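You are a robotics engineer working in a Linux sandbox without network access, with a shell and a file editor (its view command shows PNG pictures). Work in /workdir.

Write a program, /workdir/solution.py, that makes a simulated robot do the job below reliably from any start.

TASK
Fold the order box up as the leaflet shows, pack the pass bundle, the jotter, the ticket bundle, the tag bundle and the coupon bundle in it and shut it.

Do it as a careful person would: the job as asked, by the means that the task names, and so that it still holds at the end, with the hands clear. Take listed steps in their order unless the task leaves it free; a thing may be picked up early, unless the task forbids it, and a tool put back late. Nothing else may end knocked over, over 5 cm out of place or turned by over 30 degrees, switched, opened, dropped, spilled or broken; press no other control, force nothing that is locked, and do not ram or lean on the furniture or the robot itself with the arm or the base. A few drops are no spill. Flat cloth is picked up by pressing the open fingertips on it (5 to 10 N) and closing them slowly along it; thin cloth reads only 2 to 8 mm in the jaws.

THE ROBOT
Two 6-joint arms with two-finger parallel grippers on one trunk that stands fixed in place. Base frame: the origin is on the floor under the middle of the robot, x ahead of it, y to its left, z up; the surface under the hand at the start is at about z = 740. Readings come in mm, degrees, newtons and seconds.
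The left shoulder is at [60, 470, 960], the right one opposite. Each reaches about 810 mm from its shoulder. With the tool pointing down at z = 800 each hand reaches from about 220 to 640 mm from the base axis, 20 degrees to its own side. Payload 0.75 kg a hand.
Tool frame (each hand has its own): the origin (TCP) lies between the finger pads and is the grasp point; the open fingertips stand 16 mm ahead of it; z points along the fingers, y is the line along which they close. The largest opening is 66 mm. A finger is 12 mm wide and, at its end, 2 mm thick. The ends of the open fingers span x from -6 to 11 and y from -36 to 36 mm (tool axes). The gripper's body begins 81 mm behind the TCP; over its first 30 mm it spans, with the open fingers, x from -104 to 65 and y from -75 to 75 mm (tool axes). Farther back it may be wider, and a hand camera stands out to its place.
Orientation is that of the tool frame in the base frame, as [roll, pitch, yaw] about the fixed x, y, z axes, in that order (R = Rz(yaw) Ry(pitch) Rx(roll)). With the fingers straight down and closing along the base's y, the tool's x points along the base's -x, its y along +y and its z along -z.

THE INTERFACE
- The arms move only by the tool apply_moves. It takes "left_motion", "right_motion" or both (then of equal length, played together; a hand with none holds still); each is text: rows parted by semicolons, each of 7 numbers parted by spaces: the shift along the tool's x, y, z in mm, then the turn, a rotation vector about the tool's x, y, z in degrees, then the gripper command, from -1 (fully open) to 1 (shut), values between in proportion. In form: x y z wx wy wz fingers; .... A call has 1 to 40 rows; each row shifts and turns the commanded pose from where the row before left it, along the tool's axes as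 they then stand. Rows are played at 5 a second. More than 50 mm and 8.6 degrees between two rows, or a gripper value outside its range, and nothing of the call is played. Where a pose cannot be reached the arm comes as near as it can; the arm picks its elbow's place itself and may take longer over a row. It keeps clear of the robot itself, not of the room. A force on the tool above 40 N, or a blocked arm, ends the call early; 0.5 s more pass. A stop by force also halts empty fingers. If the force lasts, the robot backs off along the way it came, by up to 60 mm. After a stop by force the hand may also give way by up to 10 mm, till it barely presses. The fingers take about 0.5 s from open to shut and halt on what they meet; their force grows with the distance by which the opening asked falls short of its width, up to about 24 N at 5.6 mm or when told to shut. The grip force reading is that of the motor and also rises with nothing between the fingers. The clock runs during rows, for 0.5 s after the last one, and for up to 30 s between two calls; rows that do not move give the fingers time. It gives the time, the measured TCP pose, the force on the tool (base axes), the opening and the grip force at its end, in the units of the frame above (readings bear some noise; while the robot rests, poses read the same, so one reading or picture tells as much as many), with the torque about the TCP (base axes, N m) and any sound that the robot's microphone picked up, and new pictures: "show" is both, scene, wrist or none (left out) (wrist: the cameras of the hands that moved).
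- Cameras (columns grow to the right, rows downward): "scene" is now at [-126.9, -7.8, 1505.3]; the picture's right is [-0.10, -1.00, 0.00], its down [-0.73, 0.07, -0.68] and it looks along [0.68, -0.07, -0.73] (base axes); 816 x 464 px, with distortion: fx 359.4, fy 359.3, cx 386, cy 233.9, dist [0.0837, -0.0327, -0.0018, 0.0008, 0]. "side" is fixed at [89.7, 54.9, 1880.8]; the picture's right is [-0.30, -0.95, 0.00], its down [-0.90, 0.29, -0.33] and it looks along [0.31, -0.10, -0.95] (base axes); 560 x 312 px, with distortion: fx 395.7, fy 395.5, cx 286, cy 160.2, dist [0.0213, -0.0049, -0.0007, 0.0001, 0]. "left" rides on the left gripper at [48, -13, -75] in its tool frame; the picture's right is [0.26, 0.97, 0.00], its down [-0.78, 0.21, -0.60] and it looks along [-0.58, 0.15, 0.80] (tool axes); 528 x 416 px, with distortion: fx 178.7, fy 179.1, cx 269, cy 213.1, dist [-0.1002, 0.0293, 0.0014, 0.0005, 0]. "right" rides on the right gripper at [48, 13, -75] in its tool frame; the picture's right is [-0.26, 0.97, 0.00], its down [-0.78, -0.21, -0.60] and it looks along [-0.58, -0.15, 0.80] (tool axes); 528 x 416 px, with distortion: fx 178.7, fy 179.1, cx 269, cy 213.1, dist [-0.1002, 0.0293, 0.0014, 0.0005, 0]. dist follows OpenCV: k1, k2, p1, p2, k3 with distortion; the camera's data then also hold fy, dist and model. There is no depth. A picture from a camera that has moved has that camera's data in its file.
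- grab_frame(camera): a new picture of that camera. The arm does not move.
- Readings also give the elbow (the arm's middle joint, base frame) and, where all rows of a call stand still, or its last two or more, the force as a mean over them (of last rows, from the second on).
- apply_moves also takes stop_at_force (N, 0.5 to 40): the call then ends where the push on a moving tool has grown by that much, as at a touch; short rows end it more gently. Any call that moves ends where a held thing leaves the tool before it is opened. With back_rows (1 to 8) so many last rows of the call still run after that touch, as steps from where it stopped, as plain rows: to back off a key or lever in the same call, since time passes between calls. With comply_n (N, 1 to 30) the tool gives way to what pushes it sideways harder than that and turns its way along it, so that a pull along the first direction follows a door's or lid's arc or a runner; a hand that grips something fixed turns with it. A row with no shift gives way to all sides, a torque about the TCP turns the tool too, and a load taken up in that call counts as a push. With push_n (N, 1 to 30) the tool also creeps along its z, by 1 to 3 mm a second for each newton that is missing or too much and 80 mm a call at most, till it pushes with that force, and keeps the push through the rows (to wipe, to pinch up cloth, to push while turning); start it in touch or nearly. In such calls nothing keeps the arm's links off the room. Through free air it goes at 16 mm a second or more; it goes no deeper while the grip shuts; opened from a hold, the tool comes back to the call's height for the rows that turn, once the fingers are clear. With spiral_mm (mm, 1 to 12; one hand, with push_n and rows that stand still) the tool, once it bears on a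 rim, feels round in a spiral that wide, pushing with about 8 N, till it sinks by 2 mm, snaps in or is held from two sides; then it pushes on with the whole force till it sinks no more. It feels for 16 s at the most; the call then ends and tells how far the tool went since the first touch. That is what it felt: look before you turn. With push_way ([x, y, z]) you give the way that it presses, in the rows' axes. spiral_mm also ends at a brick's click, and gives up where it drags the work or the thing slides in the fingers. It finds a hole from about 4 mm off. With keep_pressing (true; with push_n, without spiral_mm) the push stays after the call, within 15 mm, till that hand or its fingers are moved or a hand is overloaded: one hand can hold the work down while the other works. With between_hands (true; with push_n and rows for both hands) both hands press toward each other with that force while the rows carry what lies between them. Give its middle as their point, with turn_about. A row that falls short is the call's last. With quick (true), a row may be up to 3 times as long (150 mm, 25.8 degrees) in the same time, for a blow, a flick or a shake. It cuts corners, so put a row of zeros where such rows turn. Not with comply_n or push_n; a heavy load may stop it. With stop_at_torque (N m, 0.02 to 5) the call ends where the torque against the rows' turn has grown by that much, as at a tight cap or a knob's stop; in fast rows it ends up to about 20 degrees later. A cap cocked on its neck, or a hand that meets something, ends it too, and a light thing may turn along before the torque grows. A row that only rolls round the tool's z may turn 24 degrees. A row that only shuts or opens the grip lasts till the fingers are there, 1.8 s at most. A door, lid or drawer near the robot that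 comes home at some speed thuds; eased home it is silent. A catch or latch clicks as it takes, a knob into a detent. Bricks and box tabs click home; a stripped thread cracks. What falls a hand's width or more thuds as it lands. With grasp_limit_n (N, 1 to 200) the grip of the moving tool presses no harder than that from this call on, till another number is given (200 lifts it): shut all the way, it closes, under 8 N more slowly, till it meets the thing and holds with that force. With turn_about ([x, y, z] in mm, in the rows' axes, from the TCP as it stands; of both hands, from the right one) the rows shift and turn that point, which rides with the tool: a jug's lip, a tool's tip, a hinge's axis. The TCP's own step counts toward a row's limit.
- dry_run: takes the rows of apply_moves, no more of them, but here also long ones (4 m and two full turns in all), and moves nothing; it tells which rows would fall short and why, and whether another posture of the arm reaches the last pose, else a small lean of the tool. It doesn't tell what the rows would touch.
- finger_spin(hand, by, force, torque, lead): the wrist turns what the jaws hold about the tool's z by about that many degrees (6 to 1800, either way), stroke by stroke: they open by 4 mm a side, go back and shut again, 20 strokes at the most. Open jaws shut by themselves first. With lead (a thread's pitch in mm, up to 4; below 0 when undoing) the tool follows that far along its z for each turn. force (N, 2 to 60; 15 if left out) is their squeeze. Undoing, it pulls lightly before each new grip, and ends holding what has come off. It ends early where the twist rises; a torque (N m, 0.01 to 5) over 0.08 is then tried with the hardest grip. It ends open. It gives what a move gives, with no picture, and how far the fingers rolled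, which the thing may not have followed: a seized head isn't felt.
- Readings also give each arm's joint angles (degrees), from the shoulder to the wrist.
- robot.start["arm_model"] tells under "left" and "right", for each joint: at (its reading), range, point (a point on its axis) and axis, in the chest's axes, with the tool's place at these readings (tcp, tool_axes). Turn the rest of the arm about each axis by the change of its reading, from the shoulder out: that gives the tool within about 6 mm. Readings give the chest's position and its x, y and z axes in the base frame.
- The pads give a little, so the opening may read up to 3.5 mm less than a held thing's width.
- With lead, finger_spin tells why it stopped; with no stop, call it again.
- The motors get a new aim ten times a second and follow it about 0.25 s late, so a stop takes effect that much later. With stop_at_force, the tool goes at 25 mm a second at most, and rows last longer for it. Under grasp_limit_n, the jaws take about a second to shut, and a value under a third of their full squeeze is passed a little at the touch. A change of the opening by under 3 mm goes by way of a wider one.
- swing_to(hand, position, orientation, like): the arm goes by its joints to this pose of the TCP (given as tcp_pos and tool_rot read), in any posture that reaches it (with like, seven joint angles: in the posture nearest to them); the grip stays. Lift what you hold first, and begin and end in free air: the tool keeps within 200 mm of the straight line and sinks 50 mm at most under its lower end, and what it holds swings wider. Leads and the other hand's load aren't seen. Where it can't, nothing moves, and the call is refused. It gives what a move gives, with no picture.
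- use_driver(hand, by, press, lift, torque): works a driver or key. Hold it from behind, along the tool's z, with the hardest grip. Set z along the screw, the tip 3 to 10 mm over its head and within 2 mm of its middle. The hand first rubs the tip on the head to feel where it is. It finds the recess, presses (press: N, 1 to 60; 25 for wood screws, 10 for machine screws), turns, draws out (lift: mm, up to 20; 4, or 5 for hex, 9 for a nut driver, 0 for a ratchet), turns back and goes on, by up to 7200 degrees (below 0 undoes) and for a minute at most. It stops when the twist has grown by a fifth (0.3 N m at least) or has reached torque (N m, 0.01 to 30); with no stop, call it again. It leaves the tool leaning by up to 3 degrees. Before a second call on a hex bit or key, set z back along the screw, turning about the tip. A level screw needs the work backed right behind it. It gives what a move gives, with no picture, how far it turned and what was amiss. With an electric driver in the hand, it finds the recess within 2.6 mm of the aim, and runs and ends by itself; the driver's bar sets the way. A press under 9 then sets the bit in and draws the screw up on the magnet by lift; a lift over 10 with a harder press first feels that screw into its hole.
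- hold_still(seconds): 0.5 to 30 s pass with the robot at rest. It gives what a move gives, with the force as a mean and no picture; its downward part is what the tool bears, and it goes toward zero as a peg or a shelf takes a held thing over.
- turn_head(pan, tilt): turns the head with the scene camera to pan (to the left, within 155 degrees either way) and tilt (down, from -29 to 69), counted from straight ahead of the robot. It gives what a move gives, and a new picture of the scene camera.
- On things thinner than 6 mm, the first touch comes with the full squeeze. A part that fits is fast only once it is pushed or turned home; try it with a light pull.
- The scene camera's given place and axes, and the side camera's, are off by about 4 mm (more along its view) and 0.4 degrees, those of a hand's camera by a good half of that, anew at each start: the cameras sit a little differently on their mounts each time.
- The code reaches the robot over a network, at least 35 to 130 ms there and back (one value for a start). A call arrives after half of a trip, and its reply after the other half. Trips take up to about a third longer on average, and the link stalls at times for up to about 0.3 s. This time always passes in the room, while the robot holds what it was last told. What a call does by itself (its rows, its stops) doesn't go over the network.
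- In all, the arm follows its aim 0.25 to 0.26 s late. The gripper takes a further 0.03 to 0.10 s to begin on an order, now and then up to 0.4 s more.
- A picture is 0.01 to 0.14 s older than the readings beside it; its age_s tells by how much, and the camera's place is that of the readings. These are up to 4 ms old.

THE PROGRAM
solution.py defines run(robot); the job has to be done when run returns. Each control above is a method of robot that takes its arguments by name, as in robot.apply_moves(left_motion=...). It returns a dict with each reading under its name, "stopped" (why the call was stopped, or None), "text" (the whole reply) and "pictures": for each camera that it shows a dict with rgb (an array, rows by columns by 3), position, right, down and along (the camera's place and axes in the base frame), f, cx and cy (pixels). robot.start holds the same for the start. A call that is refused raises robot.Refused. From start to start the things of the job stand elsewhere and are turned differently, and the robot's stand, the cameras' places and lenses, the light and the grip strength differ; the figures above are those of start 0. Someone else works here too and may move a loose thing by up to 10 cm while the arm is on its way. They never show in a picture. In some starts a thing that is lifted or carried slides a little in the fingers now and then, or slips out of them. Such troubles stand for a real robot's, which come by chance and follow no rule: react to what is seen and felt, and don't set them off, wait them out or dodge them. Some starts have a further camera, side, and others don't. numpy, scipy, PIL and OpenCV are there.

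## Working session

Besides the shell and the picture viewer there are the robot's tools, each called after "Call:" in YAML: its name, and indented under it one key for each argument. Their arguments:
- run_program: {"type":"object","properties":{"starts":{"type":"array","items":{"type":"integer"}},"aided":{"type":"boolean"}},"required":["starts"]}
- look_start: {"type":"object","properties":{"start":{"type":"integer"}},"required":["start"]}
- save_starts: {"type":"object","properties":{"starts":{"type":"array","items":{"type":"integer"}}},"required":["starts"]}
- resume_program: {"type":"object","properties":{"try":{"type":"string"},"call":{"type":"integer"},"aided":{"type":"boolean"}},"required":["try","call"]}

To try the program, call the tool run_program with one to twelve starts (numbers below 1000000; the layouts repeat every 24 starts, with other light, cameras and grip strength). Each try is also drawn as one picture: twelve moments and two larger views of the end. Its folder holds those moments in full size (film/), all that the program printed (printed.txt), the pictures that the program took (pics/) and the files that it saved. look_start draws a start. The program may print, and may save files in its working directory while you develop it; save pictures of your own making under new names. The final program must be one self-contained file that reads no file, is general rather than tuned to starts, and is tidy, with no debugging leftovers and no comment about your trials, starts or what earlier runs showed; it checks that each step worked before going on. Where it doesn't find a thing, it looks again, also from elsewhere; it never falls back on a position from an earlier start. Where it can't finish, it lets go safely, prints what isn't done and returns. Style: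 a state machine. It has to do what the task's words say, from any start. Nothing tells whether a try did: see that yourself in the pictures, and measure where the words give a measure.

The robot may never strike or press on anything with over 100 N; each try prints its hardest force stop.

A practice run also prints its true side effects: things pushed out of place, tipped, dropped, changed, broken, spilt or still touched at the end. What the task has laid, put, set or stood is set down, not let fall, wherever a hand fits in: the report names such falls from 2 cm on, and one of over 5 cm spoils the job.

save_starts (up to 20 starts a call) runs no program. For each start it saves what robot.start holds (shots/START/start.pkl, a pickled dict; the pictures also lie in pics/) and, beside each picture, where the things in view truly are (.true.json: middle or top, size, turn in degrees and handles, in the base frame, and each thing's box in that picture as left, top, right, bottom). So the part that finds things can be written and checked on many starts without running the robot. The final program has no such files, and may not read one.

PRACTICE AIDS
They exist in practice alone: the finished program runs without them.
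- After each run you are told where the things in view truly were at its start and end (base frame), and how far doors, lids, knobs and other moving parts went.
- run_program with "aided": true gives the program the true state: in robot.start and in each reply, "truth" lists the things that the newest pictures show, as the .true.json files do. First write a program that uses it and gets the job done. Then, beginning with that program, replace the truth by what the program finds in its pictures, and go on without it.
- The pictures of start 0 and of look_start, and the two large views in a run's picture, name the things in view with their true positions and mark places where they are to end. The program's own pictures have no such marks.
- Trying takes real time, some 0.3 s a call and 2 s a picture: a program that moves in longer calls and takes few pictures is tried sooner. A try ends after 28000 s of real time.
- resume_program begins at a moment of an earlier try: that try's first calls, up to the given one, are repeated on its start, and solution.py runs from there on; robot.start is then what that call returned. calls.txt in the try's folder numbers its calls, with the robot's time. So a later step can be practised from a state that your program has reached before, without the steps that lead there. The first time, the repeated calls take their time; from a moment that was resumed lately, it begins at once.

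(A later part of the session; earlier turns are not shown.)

```bash
cd /workdir && cat src/c_vision* src/c_wbundles*
```

```text
# ------------------------------------------------------------------ seeing

class View:
    """One picture with its camera's data and the arms' readings."""

    def __init__(self, camera, picture, reply):
        self.camera = camera
        self.rgb = np.asarray(picture["rgb"])
        self.position = np.array(picture["position"], float)
        self.axes = np.array([picture["right"], picture["down"], picture["along"]], float).T
        self.focal = vec(picture["f"], picture.get("fy", picture["f"]))
        self.centre = vec(picture["cx"], picture["cy"])
        self.dist = picture.get("dist", [0] * 5)
        self.tools = {hand: read_pose(reply, hand) for hand in HANDS}
        self.joints = {hand: joint_angles(hand, *self.tools[hand]) for hand in HANDS}
        self.gaps = {hand: reply[hand + "_finger_gap"] for hand in HANDS}
        smooth = cv2.GaussianBlur(self.rgb.astype(np.float32), (0, 0), 0.7)
        self.light = smooth.mean(2)
        self.warmth = (smooth[..., 0] - smooth[..., 2]) / (3 * self.light + 30)
        self.black = np.float32((self.light < 0.3 * np.percentile(self.light, 80)) & (self.warmth < 0.07))

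    def project(self, pose, points):
        local = (points - pose[0]) @ pose[1]
        depth = np.maximum(local[..., 2], 1)
        x, y = local[..., 0] / depth, local[..., 1] / depth
        k1, k2, p1, p2, k3 = self.dist
        r2 = np.minimum(x * x + y * y, 5)
        scale = 1 + r2 * (k1 + r2 * (k2 + r2 * k3))
        u = x * scale + 2 * p1 * x * y + p2 * (r2 + 2 * x * x)
        v = y * scale + 2 * p2 * x * y + p1 * (r2 + 2 * y * y)
        return np.stack([u, v], -1) * self.focal + self.centre

    def shows(self, pose, points, border=4):
        pixels = self.project(pose, points)
        size = vec(*self.light.shape[::-1])
        ahead = unit(points - pose[0]) @ pose[1][:, 2] > 0.45
        return ahead & (pixels > border).all(-1) & (pixels < size - 1 - border).all(-1)


def sample(image, pixels):
    return map_coordinates(image, [pixels[..., 1], pixels[..., 0]], order=1, mode="nearest")


def hand_spheres(gap):
    """The gripper as spheres (x, y, z, radius) in its tool frame."""
    spheres = [(0, y, -93, 24) for y in (-60, -30, 0, 30, 60)]
    spheres += [(0, 0, z, 38) for z in (-120, -155, -190)]
    spheres += [(-50, 0, -120, 24), (-84, 0, -116, 30)]
    for s in (-1, 1):
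        for z in (13, 7, 0, -8, -17, -27, -38, -50, -65):
            taper = min(16 - z, 70) / 74
            spheres.append((3, s * (gap / 2 + 1 + 8 * taper), z, 5.5 + 15 * taper))
    return np.array(spheres, float)


PLACE, ANGLES = slice(0, 3), slice(3, 17)
ARM = {"left": slice(17, 26), "right": slice(26, 35)}
MOUNT = {"left": slice(35, 41), "right": slice(41, 47), "scene": slice(47, 53), "side": slice(53, 59)}
JITTER = vec(0.15, 0.15, 0.15, 0.06, 0.06, 0.06)
EDGE_NOISE, EDGE_BIAS = 0.8, 0.5


def slot(name):
    return 2 + NAMES.index(name)


class Estimate:
    """Box place, crease angles and the errors of arms and cameras, with their covariance.

    It is kept up to date by fitting the model's outline to the card's outline in pictures.
    """

    def __init__(self):
        self.x = np.zeros(59)
        self.x[:2] = 400, 40
        spread = np.zeros(59)
        spread[PLACE] = 10, 10, 3
        spread[ANGLES] = 0.05
        for hand in HANDS:
            spread[ARM[hand]] = 1.2, 0.6, 0.6, 2.5, 2.5, 2.5, 1.5, 1.5, 1.2
            spread[MOUNT[hand]] = 1.5, 1.5, 2.5, 0.2, 0.2, 0.2
        for camera in ("scene", "side"):
            spread[MOUNT[camera]] = 3, 3, 6, 0.35, 0.35, 0.35
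        self.cov = np.diag(spread**2)

    def take(self, other):
        self.x, self.cov = other.x.copy(), other.cov.copy()
        return self

    def angle(self, name):
        return self.x[slot(name)]

    def suppose(self, name, angle, spread):
        """Take a crease to be at this angle, give or take the spread."""
        i = slot(name)
        self.x[i] = angle
        self.cov[i, :] = self.cov[:, i] = 0
        self.cov[i, i] = spread**2

    def supposing(self, angles):
        """A copy in which the creases have about these angles."""
        trial = Estimate().take(self)
        for name, angle in angles.items():
            trial.suppose(name, angle, 8)
        return trial

    def settle(self):
        """Take the creases to stay as they are."""
        for name in NAMES[1:]:
            self.suppose(name, self.angle(name), 0.05)

    def loosen(self, shift, yaw):
        """Allow for the box having slid and turned."""
        self.cov[PLACE, PLACE] += np.diag([shift**2, shift**2, yaw**2])

    def frames(self, x=None):
        x = self.x if x is None else x
        return panel_frames(x[PLACE], x[ANGLES])

    def arm(self, hand, joints, x=None):
        """Where the tool and the joints truly are at these joint readings."""
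        error = (self.x if x is None else x)[ARM[hand]]
        position, axes, points, _ = chain(hand, joints + error[:6])
        return position + error[6:], axes, points + error[6:]

    def reading(self, hand, position, axes):
        """The joint readings at which the tool truly has this pose."""
        error = self.x[ARM[hand]]
        return joint_angles(hand, position - error[6:], axes) - error[:6]

    def camera(self, view, x=None, jitter=np.zeros(6)):
        x = self.x if x is None else x
        position, axes = view.position, view.axes
        if view.camera in HANDS:
            read_position, read_axes = view.tools[view.camera]
            true_position, true_axes, _ = self.arm(view.camera, view.joints[view.camera], x)
            change = true_axes @ read_axes.T
            position, axes = true_position + change @ (position - read_position), change @ axes
        error = x[MOUNT[view.camera]] + jitter
        return position + axes @ error[:3], axes @ turn(error[3:])

    def robot_hides(self, view, eye, points, margin):
        """Which points lie behind (or in line with) a part of the robot."""
        spheres = []
        for hand in HANDS:
            position, axes, joints = self.arm(hand, view.joints[hand])
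            local = hand_spheres(view.gaps[hand])
            if hand == view.camera:
                local = local[local[:, 2] > -70]
            else:
                local = np.vstack([local, (50, 0, -80, 30)])
                local[:, 3] += margin
                for a, b in (joints[1:3], joints[2:4]):
                    spheres += [(*(a + (b - a) * t), 42 + margin) for t in np.linspace(0, 1, 8)]
            spheres += list(np.c_[position + local[:, :3] @ axes.T, local[:, 3] + 1])
        spheres = np.array(spheres)
        centres = spheres[:, :3] - eye
        along = unit(points - eye) @ centres.T
        miss = (centres**2).sum(1) - along**2
        return ((along > 0) & (miss < spheres[:, 3]**2)).any(1)

    def outline(self, view, x, jitter, reach):
        """The model's edge points that this view should show against something other than card."""
        frames = self.frames(x)
        pose = self.camera(view, x, jitter)
        axes = np.array([frames[name][0] for name in NAMES])[RIM_PANEL]
        origins = np.array([frames[name][1] for name in NAMES])[RIM_PANEL]
        carry = lambda v: np.einsum("nij,nj->ni", axes, v)
        normals, faces = carry(RIM_NORMAL), axes[:, :, 2]
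        sight = unit(pose[0] - origins - carry(RIM_POINT))
        facing, edge_on = (faces * sight).sum(1), (normals * sight).sum(1)
        local = RIM_POINT - np.outer(np.sign(facing * edge_on), UP) * CARD / 2
        points = origins + carry(local)
        tangents = np.cross(faces, normals)
        outward = unit(np.cross(tangents, sight))
        outward *= np.sign((outward * normals).sum(1))[:, None]
        keep = view.shows(pose, points)
        scale = np.linalg.norm(points - pose[0], axis=1)[:, None] / view.focal[0]
        for step in (1.5, 2 + reach / 2):
            rays = unit(points + outward * (0.7 + scale * step) - pose[0])
            keep &= np.isinf(card_depth(frames, pose[0], rays))
        keep &= ~self.robot_hides(view, pose[0], points, 4 + reach / 2)
        keep &= (points[:, 0] - 180) * (pose[0][2] - 833) > (180 - pose[0][0]) * (833 - points[:, 2])
        pixels = view.project(pose, points)
        across = unit(view.project(pose, points + tangents) - pixels)[:, ::-1] * [1, -1]
        across *= np.sign((across * (view.project(pose, points + outward) - pixels)).sum(1))[:, None]
        keep &= sample(view.black, pixels - across * 2) + sample(view.black, pixels - across * (2 + reach)) < 1.5
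        return RIM_PANEL[keep], local[keep], pixels[keep], across[keep]

    @staticmethod
    def edge_offsets(view, pixels, across, reach):
        """How far out along each normal the card ends, and whether an edge was found there."""
        steps = np.arange(-reach - 1, reach + 1.01, 0.5)
        profile = sample(view.warmth, pixels[:, None] + steps[:, None] * across[:, None])
        drop = profile[:, :-4] - profile[:, 4:]
        steps = steps[2:-2]
        best = (drop * (1 - 0.4 * (steps / reach)**2)).argmax(1)
        peak = drop[np.arange(len(best)), best]
        weight = np.maximum(drop - 0.6 * peak[:, None], 0) * (abs(steps - steps[best, None]) <= 2)
        offsets = (weight * steps).sum(1) / (weight.sum(1) + 1e-9) + EDGE_BIAS
        return offsets, (peak > 0.03) & (best > 0) & (best < len(steps) - 1)

    def fit(self, views, reaches=(8, 5, 3, 3)):
        """Fit the estimate to the views; gives the share of the outline that then matches."""
        size = len(self.x)
        total = size + 6 * len(views)
        prior = np.zeros((total, total))
        prior[:size, :size] = np.linalg.inv(self.cov)
        prior[size:, size:] = np.diag(np.tile(JITTER, len(views))**-2.0)
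        mean = np.r_[self.x, np.zeros(total - size)]
        state = mean.copy()
        for reach in reaches:
            terms = [self.linearise(view, state, size + 6 * k, reach) for k, view in enumerate(views)]
            slopes, offsets, found = (np.concatenate(part) for part in zip(*terms))
            step = np.zeros(total)
            for width in (reach, reach / 2, reach / 4, max(reach / 6, 0.6)):
                misses = offsets - slopes @ step
                weights = found / (1 + (misses / width)**2)**2 / EDGE_NOISE**2
                information = prior + slopes.T @ (slopes * weights[:, None])
                step = np.linalg.solve(information, slopes.T @ (weights * offsets) + prior @ (mean - state))
            state += step
            self.x = state[:size].copy()
        self.cov = np.linalg.inv(information)[:size, :size]
        self.hits = np.sum(found & (abs(misses) < 1.5))
        self.misses = len(found) - self.hits
        return self.hits / (len(found) + 1)

    def linearise(self, view, state, first, reach):
        """Edge offsets in one view and their slopes by the state."""
        size, own = len(self.x), slice(first, first + 6)
        panel, local, pixels, across = self.outline(view, state[:size], state[own], reach)

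        def placed(s):
            frames = self.frames(s)
            axes = np.array([frames[name][0] for name in NAMES])[panel]
            return np.array([frames[name][1] for name in NAMES])[panel] + np.einsum("nij,nj->ni", axes, local)

        points, pose = placed(state), self.camera(view, state, state[own])
        parts = [PLACE, ANGLES, MOUNT[view.camera], own, ARM.get(view.camera, slice(0, 0))]
        slopes = np.zeros((len(panel), len(state)))
        for i in np.r_[tuple(parts)]:
            nudged = state.copy()
            nudged[i] += 0.01
            if i < ANGLES.stop:
                moved = view.project(pose, placed(nudged))
            else:
                moved = view.project(self.camera(view, nudged, nudged[own]), points)
            slopes[:, i] = ((moved - pixels) * across).sum(1) / 0.01
        return (slopes, *self.edge_offsets(view, pixels, across, reach))


def top_view(estimate, view, height, xs, ys):
    """The picture redrawn on a level plane (rows along x), and where the plane is seen."""
    points = np.stack([*np.meshgrid(xs, ys, indexing="ij"), np.full((len(xs), len(ys)), height)], -1)
    pose = estimate.camera(view)
    pixels = view.project(pose, points).astype(np.float32)
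    seen = view.shows(pose, points, 1)
    seen &= ~estimate.robot_hides(view, pose[0], points.reshape(-1, 3), 8).reshape(seen.shape)
    seen &= (points[..., 0] - 180) * (pose[0][2] - 833) > (180 - pose[0][0]) * (833 - height)
    return cv2.remap(view.rgb, pixels[..., 0], pixels[..., 1], cv2.INTER_LINEAR).astype(np.float32), seen


def find_box(estimate, view, yaws):
    """Place (x, y, yaw) at which the box, folded as estimated, best covers the card seen in a wide view."""
    cell = 5.0
    xs, ys = np.arange(-200, 1100, cell), np.arange(-750, 750, cell)
    rgb, seen = top_view(estimate, view, TABLE, xs, ys)
    warmth = (rgb[..., 0] - rgb[..., 2]) / (rgb.sum(2) + 30)
    middle = seen & (abs(xs - 430) < 200)[:, None] & (abs(ys) < 450)
    table, card = np.percentile(warmth[middle], (25, 90))
    vote = np.float32((np.clip((warmth - table) / (card - table), 0, 1) * 2 - 1) * seen)
    eye, centre = estimate.camera(view)[0], estimate.x[:2]
    best = (-1, None)
    for yaw in yaws:
        inside = np.zeros((161, 161), np.uint8)
        for name, (axes, origin) in panel_frames((*centre, yaw), estimate.x[ANGLES]).items():
            rays = origin + PANELS[name].corners @ axes[:, :2].T - eye
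            shadow = eye[:2] + rays[:, :2] * (TABLE - eye[2]) / rays[:, 2:]
            cv2.fillConvexPoly(inside, np.int32(((shadow - centre) / cell + 80)[:, ::-1] * 16), 1, shift=4)
        shape = np.float32(2.0 * inside - cv2.dilate(inside, np.ones((9, 9), np.uint8)))
        scores = cv2.matchTemplate(vote, shape, cv2.TM_CCORR)
        i, j = np.unravel_index(scores.argmax(), scores.shape)
        score = scores[i, j] / abs(shape).sum()
        if score > best[0]:
            best = score, vec(xs[i + 80], ys[j + 80], wrap(yaw))
    return best[1]


# ----------------------------------------------------- seeing the bundles
# Colours are differences from the table's, on the scales of log_colours().

BUNDLE_HEIGHT = 16.0
BUNDLES = {
    "pass bundle": (89, 51, (-0.28, 0.02, -0.05, 0.12)),
    "jotter": (89, 51, (0.04, 0.02, 0.13, 0.2)),
    "ticket bundle": (90, 45, (0.13, -0.36, -0.02, 0.12)),
    "tag bundle": (80, 45, (0.46, 0.52, 0.02, 0.12)),
    "coupon bundle": (80, 40, (0.03, 0.44, -0.08, 0.12)),
}
BAND_COLOUR = (0.46, 0.22, -0.07, 0.03)
ON_TABLE = (0, 0, -0.03, 0.07), (1, 1, 1, 0.8)            # the ground's colour, and the scales' weights
ON_CARD = (0.5, 0.14, -0.45, 0), (1, 1, 0.35, 0)


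def log_colours(rgb, cell):
    """Warmth, greenness, lightness and fine print; a colour cast only adds a constant to them."""
    r, g, b = np.moveaxis(np.log(rgb + 10), -1, 0)
    light = (r + g + b) / 3
    size = 2 * int(5 / cell) + 1
    strokes = cv2.morphologyEx(light, cv2.MORPH_BLACKHAT, np.ones((size, size), np.uint8))
    return np.stack([r - b, 1.2 * (2 * g - r - b), 0.8 * (light + strokes),
                     cv2.GaussianBlur(np.minimum(3 * strokes, 0.5), (0, 0), 4 / cell)])


def bundle_regions(name, offsets, cell, parallax):
    """Soft masks of the ground round a bundle, its top, its band and the sides that show, in its own axes."""
    length, width, _ = BUNDLES[name]

    def patch(middle, *half):
        return np.clip((half - abs(offsets - middle)) / cell + 0.5, 0, 1).prod(-1)

    top, band = patch(0, length / 2, width / 2), patch((0.277 * length, 0), 0.1 * length, width / 2)
    whole, around = (np.max([patch(t * parallax, length / 2 + rim, width / 2 + rim) for t in (0, 0.5, 1)], 0)
                     for rim in (0, 10))
    return np.float32([around - whole, top - band, band, whole - top])


def match_bundle(estimate, view, name, centre, reach, cell, yaws, floor=0.0, ground=ON_TABLE):
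    """The place (x, y, yaw) within reach of the centre where the bundle matches best, and how well (0 to 1)."""
    eye = estimate.camera(view)[0]
    parallax = (eye[:2] - centre[:2]) * min(BUNDLE_HEIGHT / (eye[2] - TABLE - floor), 0.2)
    pad = int((68 + np.linalg.norm(parallax)) / cell)
    xs, ys = (c + cell * np.arange(-int(reach / cell) - pad, int(reach / cell) + pad + 1) for c in centre[:2])
    rgb, seen = top_view(estimate, view, TABLE + floor + BUNDLE_HEIGHT, xs, ys)
    seen &= cv2.blur(rgb.mean(2), (3, 3)) > 0.18 * np.percentile(view.light, 75)
    colours = log_colours(rgb, cell) * seen * np.reshape(ground[1], (4, 1, 1))
    shape = [next_fast_len(n) for n in seen.shape]
    layers = rfft2(np.float32([seen, (colours**2).sum(0), *colours]), shape)
    colour = BUNDLES[name][2]
    palette = np.float32([ground[0], colour, BAND_COLOUR, (*colour[:2], colour[2] - 0.3, 0.15)]) * np.float32(ground[1])
    expected = palette[1:3] - palette[0]
    offsets = np.stack(np.meshgrid(*[cell * np.arange(pad, -pad - 1, -1)] * 2, indexing="ij"), -1)
    best = vec(*centre[:2], 0), 0.0
    for yaw in yaws:
        own = rz(yaw)[:2, :2]
        regions = bundle_regions(name, offsets @ own, cell, parallax @ own)
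        sums = irfft2(rfft2(regions, shape)[:, None] * layers, shape)[..., 2 * pad:len(xs), 2 * pad:len(ys)]
        counts, count = sums[:, 0], sums[:, 0].sum(0) + 1
        shown, drawn = sums[:, 2:].sum(0), np.tensordot(palette.T, counts, 1)
        shared = np.tensordot(palette, sums[:, 2:], 2) - (shown * drawn).sum(0) / count
        spread = sums[:, 1].sum(0) + np.tensordot((palette**2).sum(1), counts, 1) - (shown**2 + drawn**2).sum(0) / count
        means = sums[:3, 2:] / (counts[:3, None] + 1)
        steps = means[1:] - means[0]
        likeness = np.tensordot(expected, steps, 2) / np.sqrt((expected**2).sum() * (steps**2).sum((0, 1)) + 1e-6)
        visible = np.min(counts[:3] / regions[:3].sum((1, 2))[:, None, None], 0)
        scores = 2 * shared / (spread + 0.1) * np.maximum(likeness, 0)**4 * np.clip(visible / 0.45, 0, 1)
        i, j = np.unravel_index(scores.argmax(), scores.shape)
        if scores[i, j] > best[1]:
            best = vec(xs[i + pad], ys[j + pad], yaw), scores[i, j]
    return best


def spot_bundle(estimate, view, name, centres, reach, yaws, **where):
    """Search coarsely round each of the centres, then finely."""
    place, _ = max((match_bundle(estimate, view, name, centre, reach, 4.0, yaws, **where) for centre in centres),
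                   key=lambda found: found[1])
    return match_bundle(estimate, view, name, place, 7, 1.0, place[2] + np.arange(-12, 13, 2), **where)
```

```bash
cd /workdir && cat src/d_arm* src/e_plan*
```

```text
# ------------------------------------------------------------------ moving

STIFFNESS = vec(1.0, 5.0, 3.5, 1.4, 1.8, 1.0)        # N m per degree
SAG = vec(0, 0.14, 0.14, 0.45, 0.45, 0)              # degrees per N m of weight
FRICTION = vec(0.14, 0.22, 0.12, 0.13, 0.13, 0.1)    # degrees of lag
LOAD_FRICTION = vec(0.08, 0.08, 0.08, 0.08, 0.08, 0)  # further degrees per N m


class Trouble(Exception):
    """A step did not work out."""


class Stopped(Trouble):
    """The robot cut a move short."""


class Pose:
    """A true tool pose, with the opening and the force that the fingertips are to exert."""

    def __init__(self, position, axes, gap, force=(0, 0, 0)):
        self.position = np.array(position, float)
        self.axes = axes
        self.gap = gap
        self.force = np.array(force, float)

    def but(self, shift=(0, 0, 0), gap=None, force=None):
        return Pose(self.position + shift, self.axes, self.gap if gap is None else gap,
                    self.force if force is None else force)

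    def toward(self, other, t):
        axes = self.axes @ turn(rotvec(self.axes.T @ other.axes) * t)
        mix = lambda a, b: a + (b - a) * t
        return Pose(mix(self.position, other.position), axes, mix(self.gap, other.gap),
                    mix(self.force, other.force))

    def tip(self, finger=0):
        return self.position + self.axes @ tip_offset(self.gap, finger)


def tip_offset(gap, finger):
    """The end of a finger's pad (finger: -1, 1, or 0 for the middle) in the tool frame."""
    return vec(3, finger * gap / 2, FINGER_TIP)


def at_tip(point, axes, gap, finger=0, force=(0, 0, 0)):
    return Pose(point - axes @ tip_offset(gap, finger), axes, gap, force)


def weight_torques(hand, q):
    position, tool, points, axes = chain(hand, q)
    masses = [(1, 0.8, points[1] * 0.35 + points[2] * 0.65), (2, 0.32, points[2] * 0.65 + points[3] * 0.35),
              (3, 0.41, points[2] * 0.17 + points[3] * 0.83), (4, 0.115, points[3] + tool[:, 2] * 45),
              (5, 0.6, position + tool @ vec(-8, 0, -100))]
    torques = np.zeros(6)
    for link, mass, centre in masses:
        torques[:link + 1] += (np.cross(centre - points, -0.00981 * mass * UP) * axes).sum(1)[:link + 1]
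    return torques


class Arm:
    """Turns wanted true poses into rows, making up for sag, friction and give."""

    def __init__(self, hand, estimate):
        self.hand = hand
        self.estimate = estimate
        self.goal = self.command = self.strain = None
        self.drag = np.zeros(6)
        self.trim = np.zeros(3)     # what is added to the wanted place because the tool fell short
        self.adrift = True          # whether the robot's commanded pose is known only roughly

    def aim(self, pose):
        """The pose to command so that the tool comes to the wanted one."""
        q = self.estimate.reading(self.hand, pose.position + self.trim, pose.axes)
        position, tool, points, axes = chain(self.hand, q)
        levers = position + tool[:, 2] * FINGER_TIP - points
        push = (np.cross(levers, pose.force) * axes).sum(1) / 1000
        weight = weight_torques(self.hand, q)
        strain = q + push / STIFFNESS
        if self.strain is not None:
            self.drag = np.clip(self.drag + (strain - self.strain) / 0.15, -1, 1)
        self.strain = strain
        lag = self.drag * (FRICTION + LOAD_FRICTION * abs(push - weight))
        return chain(self.hand, strain - SAG * weight + lag)[:2]

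    def restart(self, pose):
        """Take the arm to be at rest in this pose."""
        self.strain, self.drag, self.trim, self.adrift = None, np.zeros(6), np.zeros(3), True
        self.command, self.goal = self.aim(pose), pose

    def row(self, pose):
        """A row toward the pose, and whether it gets there."""
        target, start = Pose(*self.aim(pose), 0), Pose(*self.command, 0)
        count = 1 + int(max(np.linalg.norm(target.position - start.position) / 49,
                            np.linalg.norm(rotvec(start.axes.T @ target.axes)) / 8.4))
        step = start.toward(target, 1 / count)
        self.command, self.goal = (step.position, step.axes), pose
        return np.r_[(step.position - start.position) @ start.axes, rotvec(start.axes.T @ step.axes),
                     np.clip(1 - 2 * pose.gap / WIDEST, -1, 1)], count == 1

    def route(self, poses, speed, spin):
        """The poses with steps filled in between them."""
        route, before = [], self.goal
        for pose in poses:
            count = 1 + int(max(np.linalg.norm(pose.position - before.position) / speed,
                                np.linalg.norm(rotvec(before.axes.T @ pose.axes)) / spin,
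                                np.linalg.norm(pose.force - before.force) / 6) - 1e-6)
            route += [before.toward(pose, k / count) for k in range(1, count + 1)]
            before = pose
        return route


class Rig:
    """The robot with its two arms, its cameras and what they have shown."""

    def __init__(self, robot):
        self.robot = robot
        self.reply = robot.start
        self.estimate = Estimate()
        self.arms = {hand: Arm(hand, self.estimate) for hand in HANDS}
        self.bundles = {}       # where each bundle was last seen
        self.packed = []
        self.carried = None     # the hand that holds a bundle, and the pose where it took it
        self.outcomes = [{}]    # the crease angles that the last step may have left
        self.focus = 0          # the y, in the box's frame, of the part that is being worked on
        self.clicks = self.pinches = 0
        self.peaks = {}         # how far each crease has been bent

    def note(self, reply):
        self.reply = reply
        self.clicks += sum(line.count("click") for line in reply["text"].splitlines() if line.startswith("heard"))
        return reply

    def now(self, hand):
        """The tool's true pose, from the newest reading."""
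        joints = joint_angles(hand, *read_pose(self.reply, hand))
        return Pose(*self.estimate.arm(hand, joints)[:2], self.reply[hand + "_finger_gap"])

    def goal(self, hand):
        return self.arms[hand].goal

    def shortfall(self, hand):
        return self.goal(hand).position - self.now(hand).position

    def trim(self, hand, share=(1, 1, 0)):
        """Make up, from now on, for what the hand has come to rest off its goal."""
        self.arms[hand].trim += np.clip(self.shortfall(hand) * share, -8, 8)

    def swing(self, hand, pose):
        """Go to a pose in free air by the joints, which also tells where the command stands."""
        arm = self.arms[hand]
        arm.restart(pose.but(gap=self.reply[hand + "_finger_gap"]))
        position, axes = arm.command
        like = np.insert(joint_angles(hand, position, axes), 2, 0)
        if hand == "left":
            like *= (-1, 1, 1, 1, -1, 1, -1)
        orientation = Rotation.from_matrix(axes).as_euler("xyz", degrees=True)
        self.note(self.robot.swing_to(hand=hand, position=position.tolist(),
                                      orientation=orientation.tolist(), like=like.tolist()))
        arm.adrift = False

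    def move(self, ways, speed=30, spin=6, wait=0, carrying=False, **options):
        """Take each hand through its list of poses, then stay for so many rows."""
        routes = {hand: self.arms[hand].route(poses, speed, spin) for hand, poses in ways.items()}
        for hand, route in routes.items():
            if min(reach_margin(hand, *chain(hand, self.estimate.reading(hand, p.position, p.axes))[:2])
                   for p in route) < 0.5:
                raise Trouble("a pose is out of the %s hand's reach" % hand)
        done, length = 0, max(map(len, routes.values())) + wait
        while done < length:
            texts, reached = {hand: [] for hand in routes}, []
            while done < length and len(reached) < 40:
                rows = {hand: self.arms[hand].row(route[min(done, len(route) - 1)]) for hand, route in routes.items()}
                for hand, (row, _) in rows.items():
                    texts[hand].append(" ".join("%.4f" % v for v in row))
                done += all(there for _, there in rows.values())
                reached.append(done)
            reply = self.note(self.robot.apply_moves(
                **{hand + "_motion": ";".join(rows) for hand, rows in texts.items()}, **options))
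            stop = reply["stopped"] or ("out of reach" if "out of reach" in reply["text"] else "")
            if stop:
                for hand in HANDS:
                    self.arms[hand].restart(self.now(hand))
                if carrying or "left the tool" not in stop:
                    raise Stopped(stop)
                row = re.search(r"row (\d+)", stop)
                done = min(reached[int(row[1]) - 1] if row else done, length - 1)

    def view(self, camera):
        reply = self.robot.grab_frame(camera=camera)
        return View(camera, reply["pictures"][camera], self.reply)


# ---------------------------------------------------------- choosing poses

SIDE_OF = {"left": 1, "right": -1}
OTHER = {"left": "right", "right": "left"}
PLATE_X, PLATE_Z = 185.0, 846.0       # the robot's own deck, with the margin that it keeps
LEAFLET_X, LEAFLET_Y = 598.0, 320.0


def box_axes(rig):
    return rz(rig.estimate.x[2])


def box_point(rig, x, y, z):
    return vec(*rig.estimate.x[:2], TABLE) + box_axes(rig) @ vec(x, y, z)


def lid_slope(rig):
    return rig.estimate.angle("back") + rig.estimate.angle("lid")


def pointing(closing, lean=(0, 0, 0)):
    """Tool axes with y along the closing line, pointing down, then turned by the lean."""
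    y = unit(np.array(closing, float))
    return turn(lean) @ np.array([np.cross(y, -UP), y, -UP]).T


def heading(hand, point):
    d = point - SHOULDER[hand]
    return np.arctan2(d[1], d[0]) / RAD


def leaning(direction, lean):
    """Tool axes with the fingers pointing down and, by the lean, along the direction."""
    return rz(direction) @ ry(-lean) @ DOWN


def resting_on(point, axes, gap, force):
    """The pose in which the lowest corner of the fingertips lies level with the point."""
    return at_tip(point + UP * 5 * abs(axes[2, 0]), axes, gap, 0, (0, 0, -force))


def looking(hand, target, distance, tilt, direction, roll=0):
    """A pose from which the hand's camera sees the target just beside the fingers."""
    axes = leaning(direction, tilt) @ rz(roll)
    sight = axes @ unit(vec(-0.2, 0.08 * SIDE_OF[hand], 1))
    eye = target - sight * distance
    return within_reach(hand, Pose(eye - axes @ vec(48, -13 * SIDE_OF[hand], -75), axes, WIDEST))


def spheres_of(poses, fingers=True):
    """The gripper's spheres in the room for each of the poses."""
    every = []
    for pose in poses:
        local = np.vstack([hand_spheres(pose.gap), (45, 0, -90, 23)])
        local = local[local[:, 2] < (99 if fingers else -60)]
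        every.append(np.c_[pose.position + local[:, :3] @ pose.axes.T, local[:, 3]])
    return np.vstack(every)


def gap_between(a, b):
    return (cdist(a[:, :3], b[:, :3]) - a[:, 3:] - b[:, 3]).min()


def forearm_spheres(hand, poses):
    spheres = []
    for pose in poses:
        elbow, wrist = chain(hand, joint_angles(hand, pose.position, pose.axes))[2][2:4]
        spheres += [(*(wrist + (elbow - wrist) * t), 40) for t in (0, 0.15, 0.3, 0.45)]
    return np.array(spheres)


def card_spheres(frames):
    return np.vstack([np.c_[origin + PANELS[name].grid @ axes.T, np.full(len(PANELS[name].grid), 2)]
                      for name, (axes, origin) in frames.items()])


def lid_spheres(estimate):
    return card_spheres({name: frame for name, frame in estimate.frames().items() if "lid" in (name, PANELS[name].parent)})


def freedom(hand, poses):
    """The least room (in mm, reach counted alike) that the gripper's body has from the fixed things along the poses."""
    x, y, z, radius = spheres_of(poses, fingers=False).T
    deck = np.hypot(np.maximum(x - PLATE_X, 0), np.maximum(z - PLATE_Z, 0)) - radius
    leaflet = np.maximum((LEAFLET_X + 0.55 * (z - TABLE) - x) * 0.87, abs(y) - LEAFLET_Y) - radius
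    reach = min(reach_margin(hand, pose.position, pose.axes) for pose in poses)
    return min(deck.min(), leaflet.min(), (z - TABLE - radius).min(), 3 * reach - 9)


def card_room(hand, poses, card, fingers=True):
    return gap_between(np.vstack([spheres_of(poses, fingers), forearm_spheres(hand, poses)]), card)


def ranked(estimate, hand, ways, enough=20):
    """(score, poses) for each way, given as (cost, poses); the best first."""
    card = card_spheres(estimate.frames())
    scored = [(min(freedom(hand, poses), card_room(hand, poses, card, False), enough) - cost, poses) for cost, poses in ways]
    return sorted(scored, key=lambda pair: -pair[0])


def choose(rig, ways, creases={}):
    """One of its ways for each hand, such that they have most room from each other and from the box with these creases."""
    best = {}
    for hand, options in ways.items():
        best[hand] = [option for option in ranked(rig.estimate.supposing(creases), hand, options)[:12] if option[0] > -12]
        if not best[hand]:
            raise Trouble("the %s hand has no room" % hand)
    if len(best) == 1:
        say("  choose", {h: round(o[0][0]) for h, o in best.items()})
        return {hand: options[0][1] for hand, options in best.items()}
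    shapes = {hand: [spheres_of(poses) for _, poses in options] for hand, options in best.items()}
    pairs = [(left[0] + right[0] + 2 * min(gap_between(a, b), 25), left[1], right[1], left[0], right[0], gap_between(a, b))
             for left, a in zip(best["left"], shapes["left"]) for right, b in zip(best["right"], shapes["right"])]
    _, left, right, *rest = max(pairs, key=lambda pair: pair[0])
    say("  choose", vec(*rest))
    return {"left": left, "right": right}


def within_reach(hand, pose):
    """The pose, drawn toward the shoulder if the arm would have to stretch for it."""
    wrist = pose.position - pose.axes[:, 2] * HAND - SHOULDER[hand]
    return pose.but(-unit(wrist * (1, 1, 0)) * max(np.linalg.norm(wrist) - 590, 0))


def transit(hand, start, end, corners=(), step=39):
    """Poses along straight lines by way of the corners (x, y), with the tool turning as the joints would turn it."""
    a, b = (joint_angles(hand, pose.position, pose.axes) for pose in (start, end))
    points = np.array([start.position[:2], *corners, end.position[:2]])
    lengths = np.r_[0, np.cumsum(np.linalg.norm(np.diff(points, axis=0), axis=1) + 1e-3)]
    count = 1 + int(max(abs(b - a).max() / 30, lengths[-1] / step))
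    poses = []
    for t in np.union1d(np.arange(1, count) / count, lengths[1:-1] / lengths[-1]):
        x, y = (np.interp(t * lengths[-1], lengths, column) for column in points.T)
        z = start.position[2] + (end.position[2] - start.position[2]) * t
        poses.append(within_reach(hand, Pose((x, y, z), chain(hand, a + (b - a) * t)[1], end.gap)))
    return poses + [end]


def travel(rig, targets, height=130):
    """Take the hands up, across and down to the targets: the fingertips at least so high, and over the lid if need be."""
    lid = lid_spheres(rig.estimate)

    def across(hand, height):
        start, end = (within_reach(hand, pose.but(UP * max(TABLE + height - pose.tip()[2], 0), force=(0, 0, 0)))
                      for pose in (rig.goal(hand), targets[hand]))
        return [start, *transit(hand, start, end)]

    ways = {}
    for hand, target in targets.items():
        way = across(hand, height)
        if card_room(hand, way, lid) < min(card_room(hand, [way[0], way[-1]], lid) - 3, 30):
            way = across(hand, max(lid[:, 2].max() + 35 - TABLE, height))
        rig.arms[hand].trim[:] = 0
        if rig.arms[hand].adrift:
            rig.move({hand: way[:1]})
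            rig.swing(hand, way[0])
        ways[hand] = way + [target]
    rig.move(ways, speed=40, spin=8)
```

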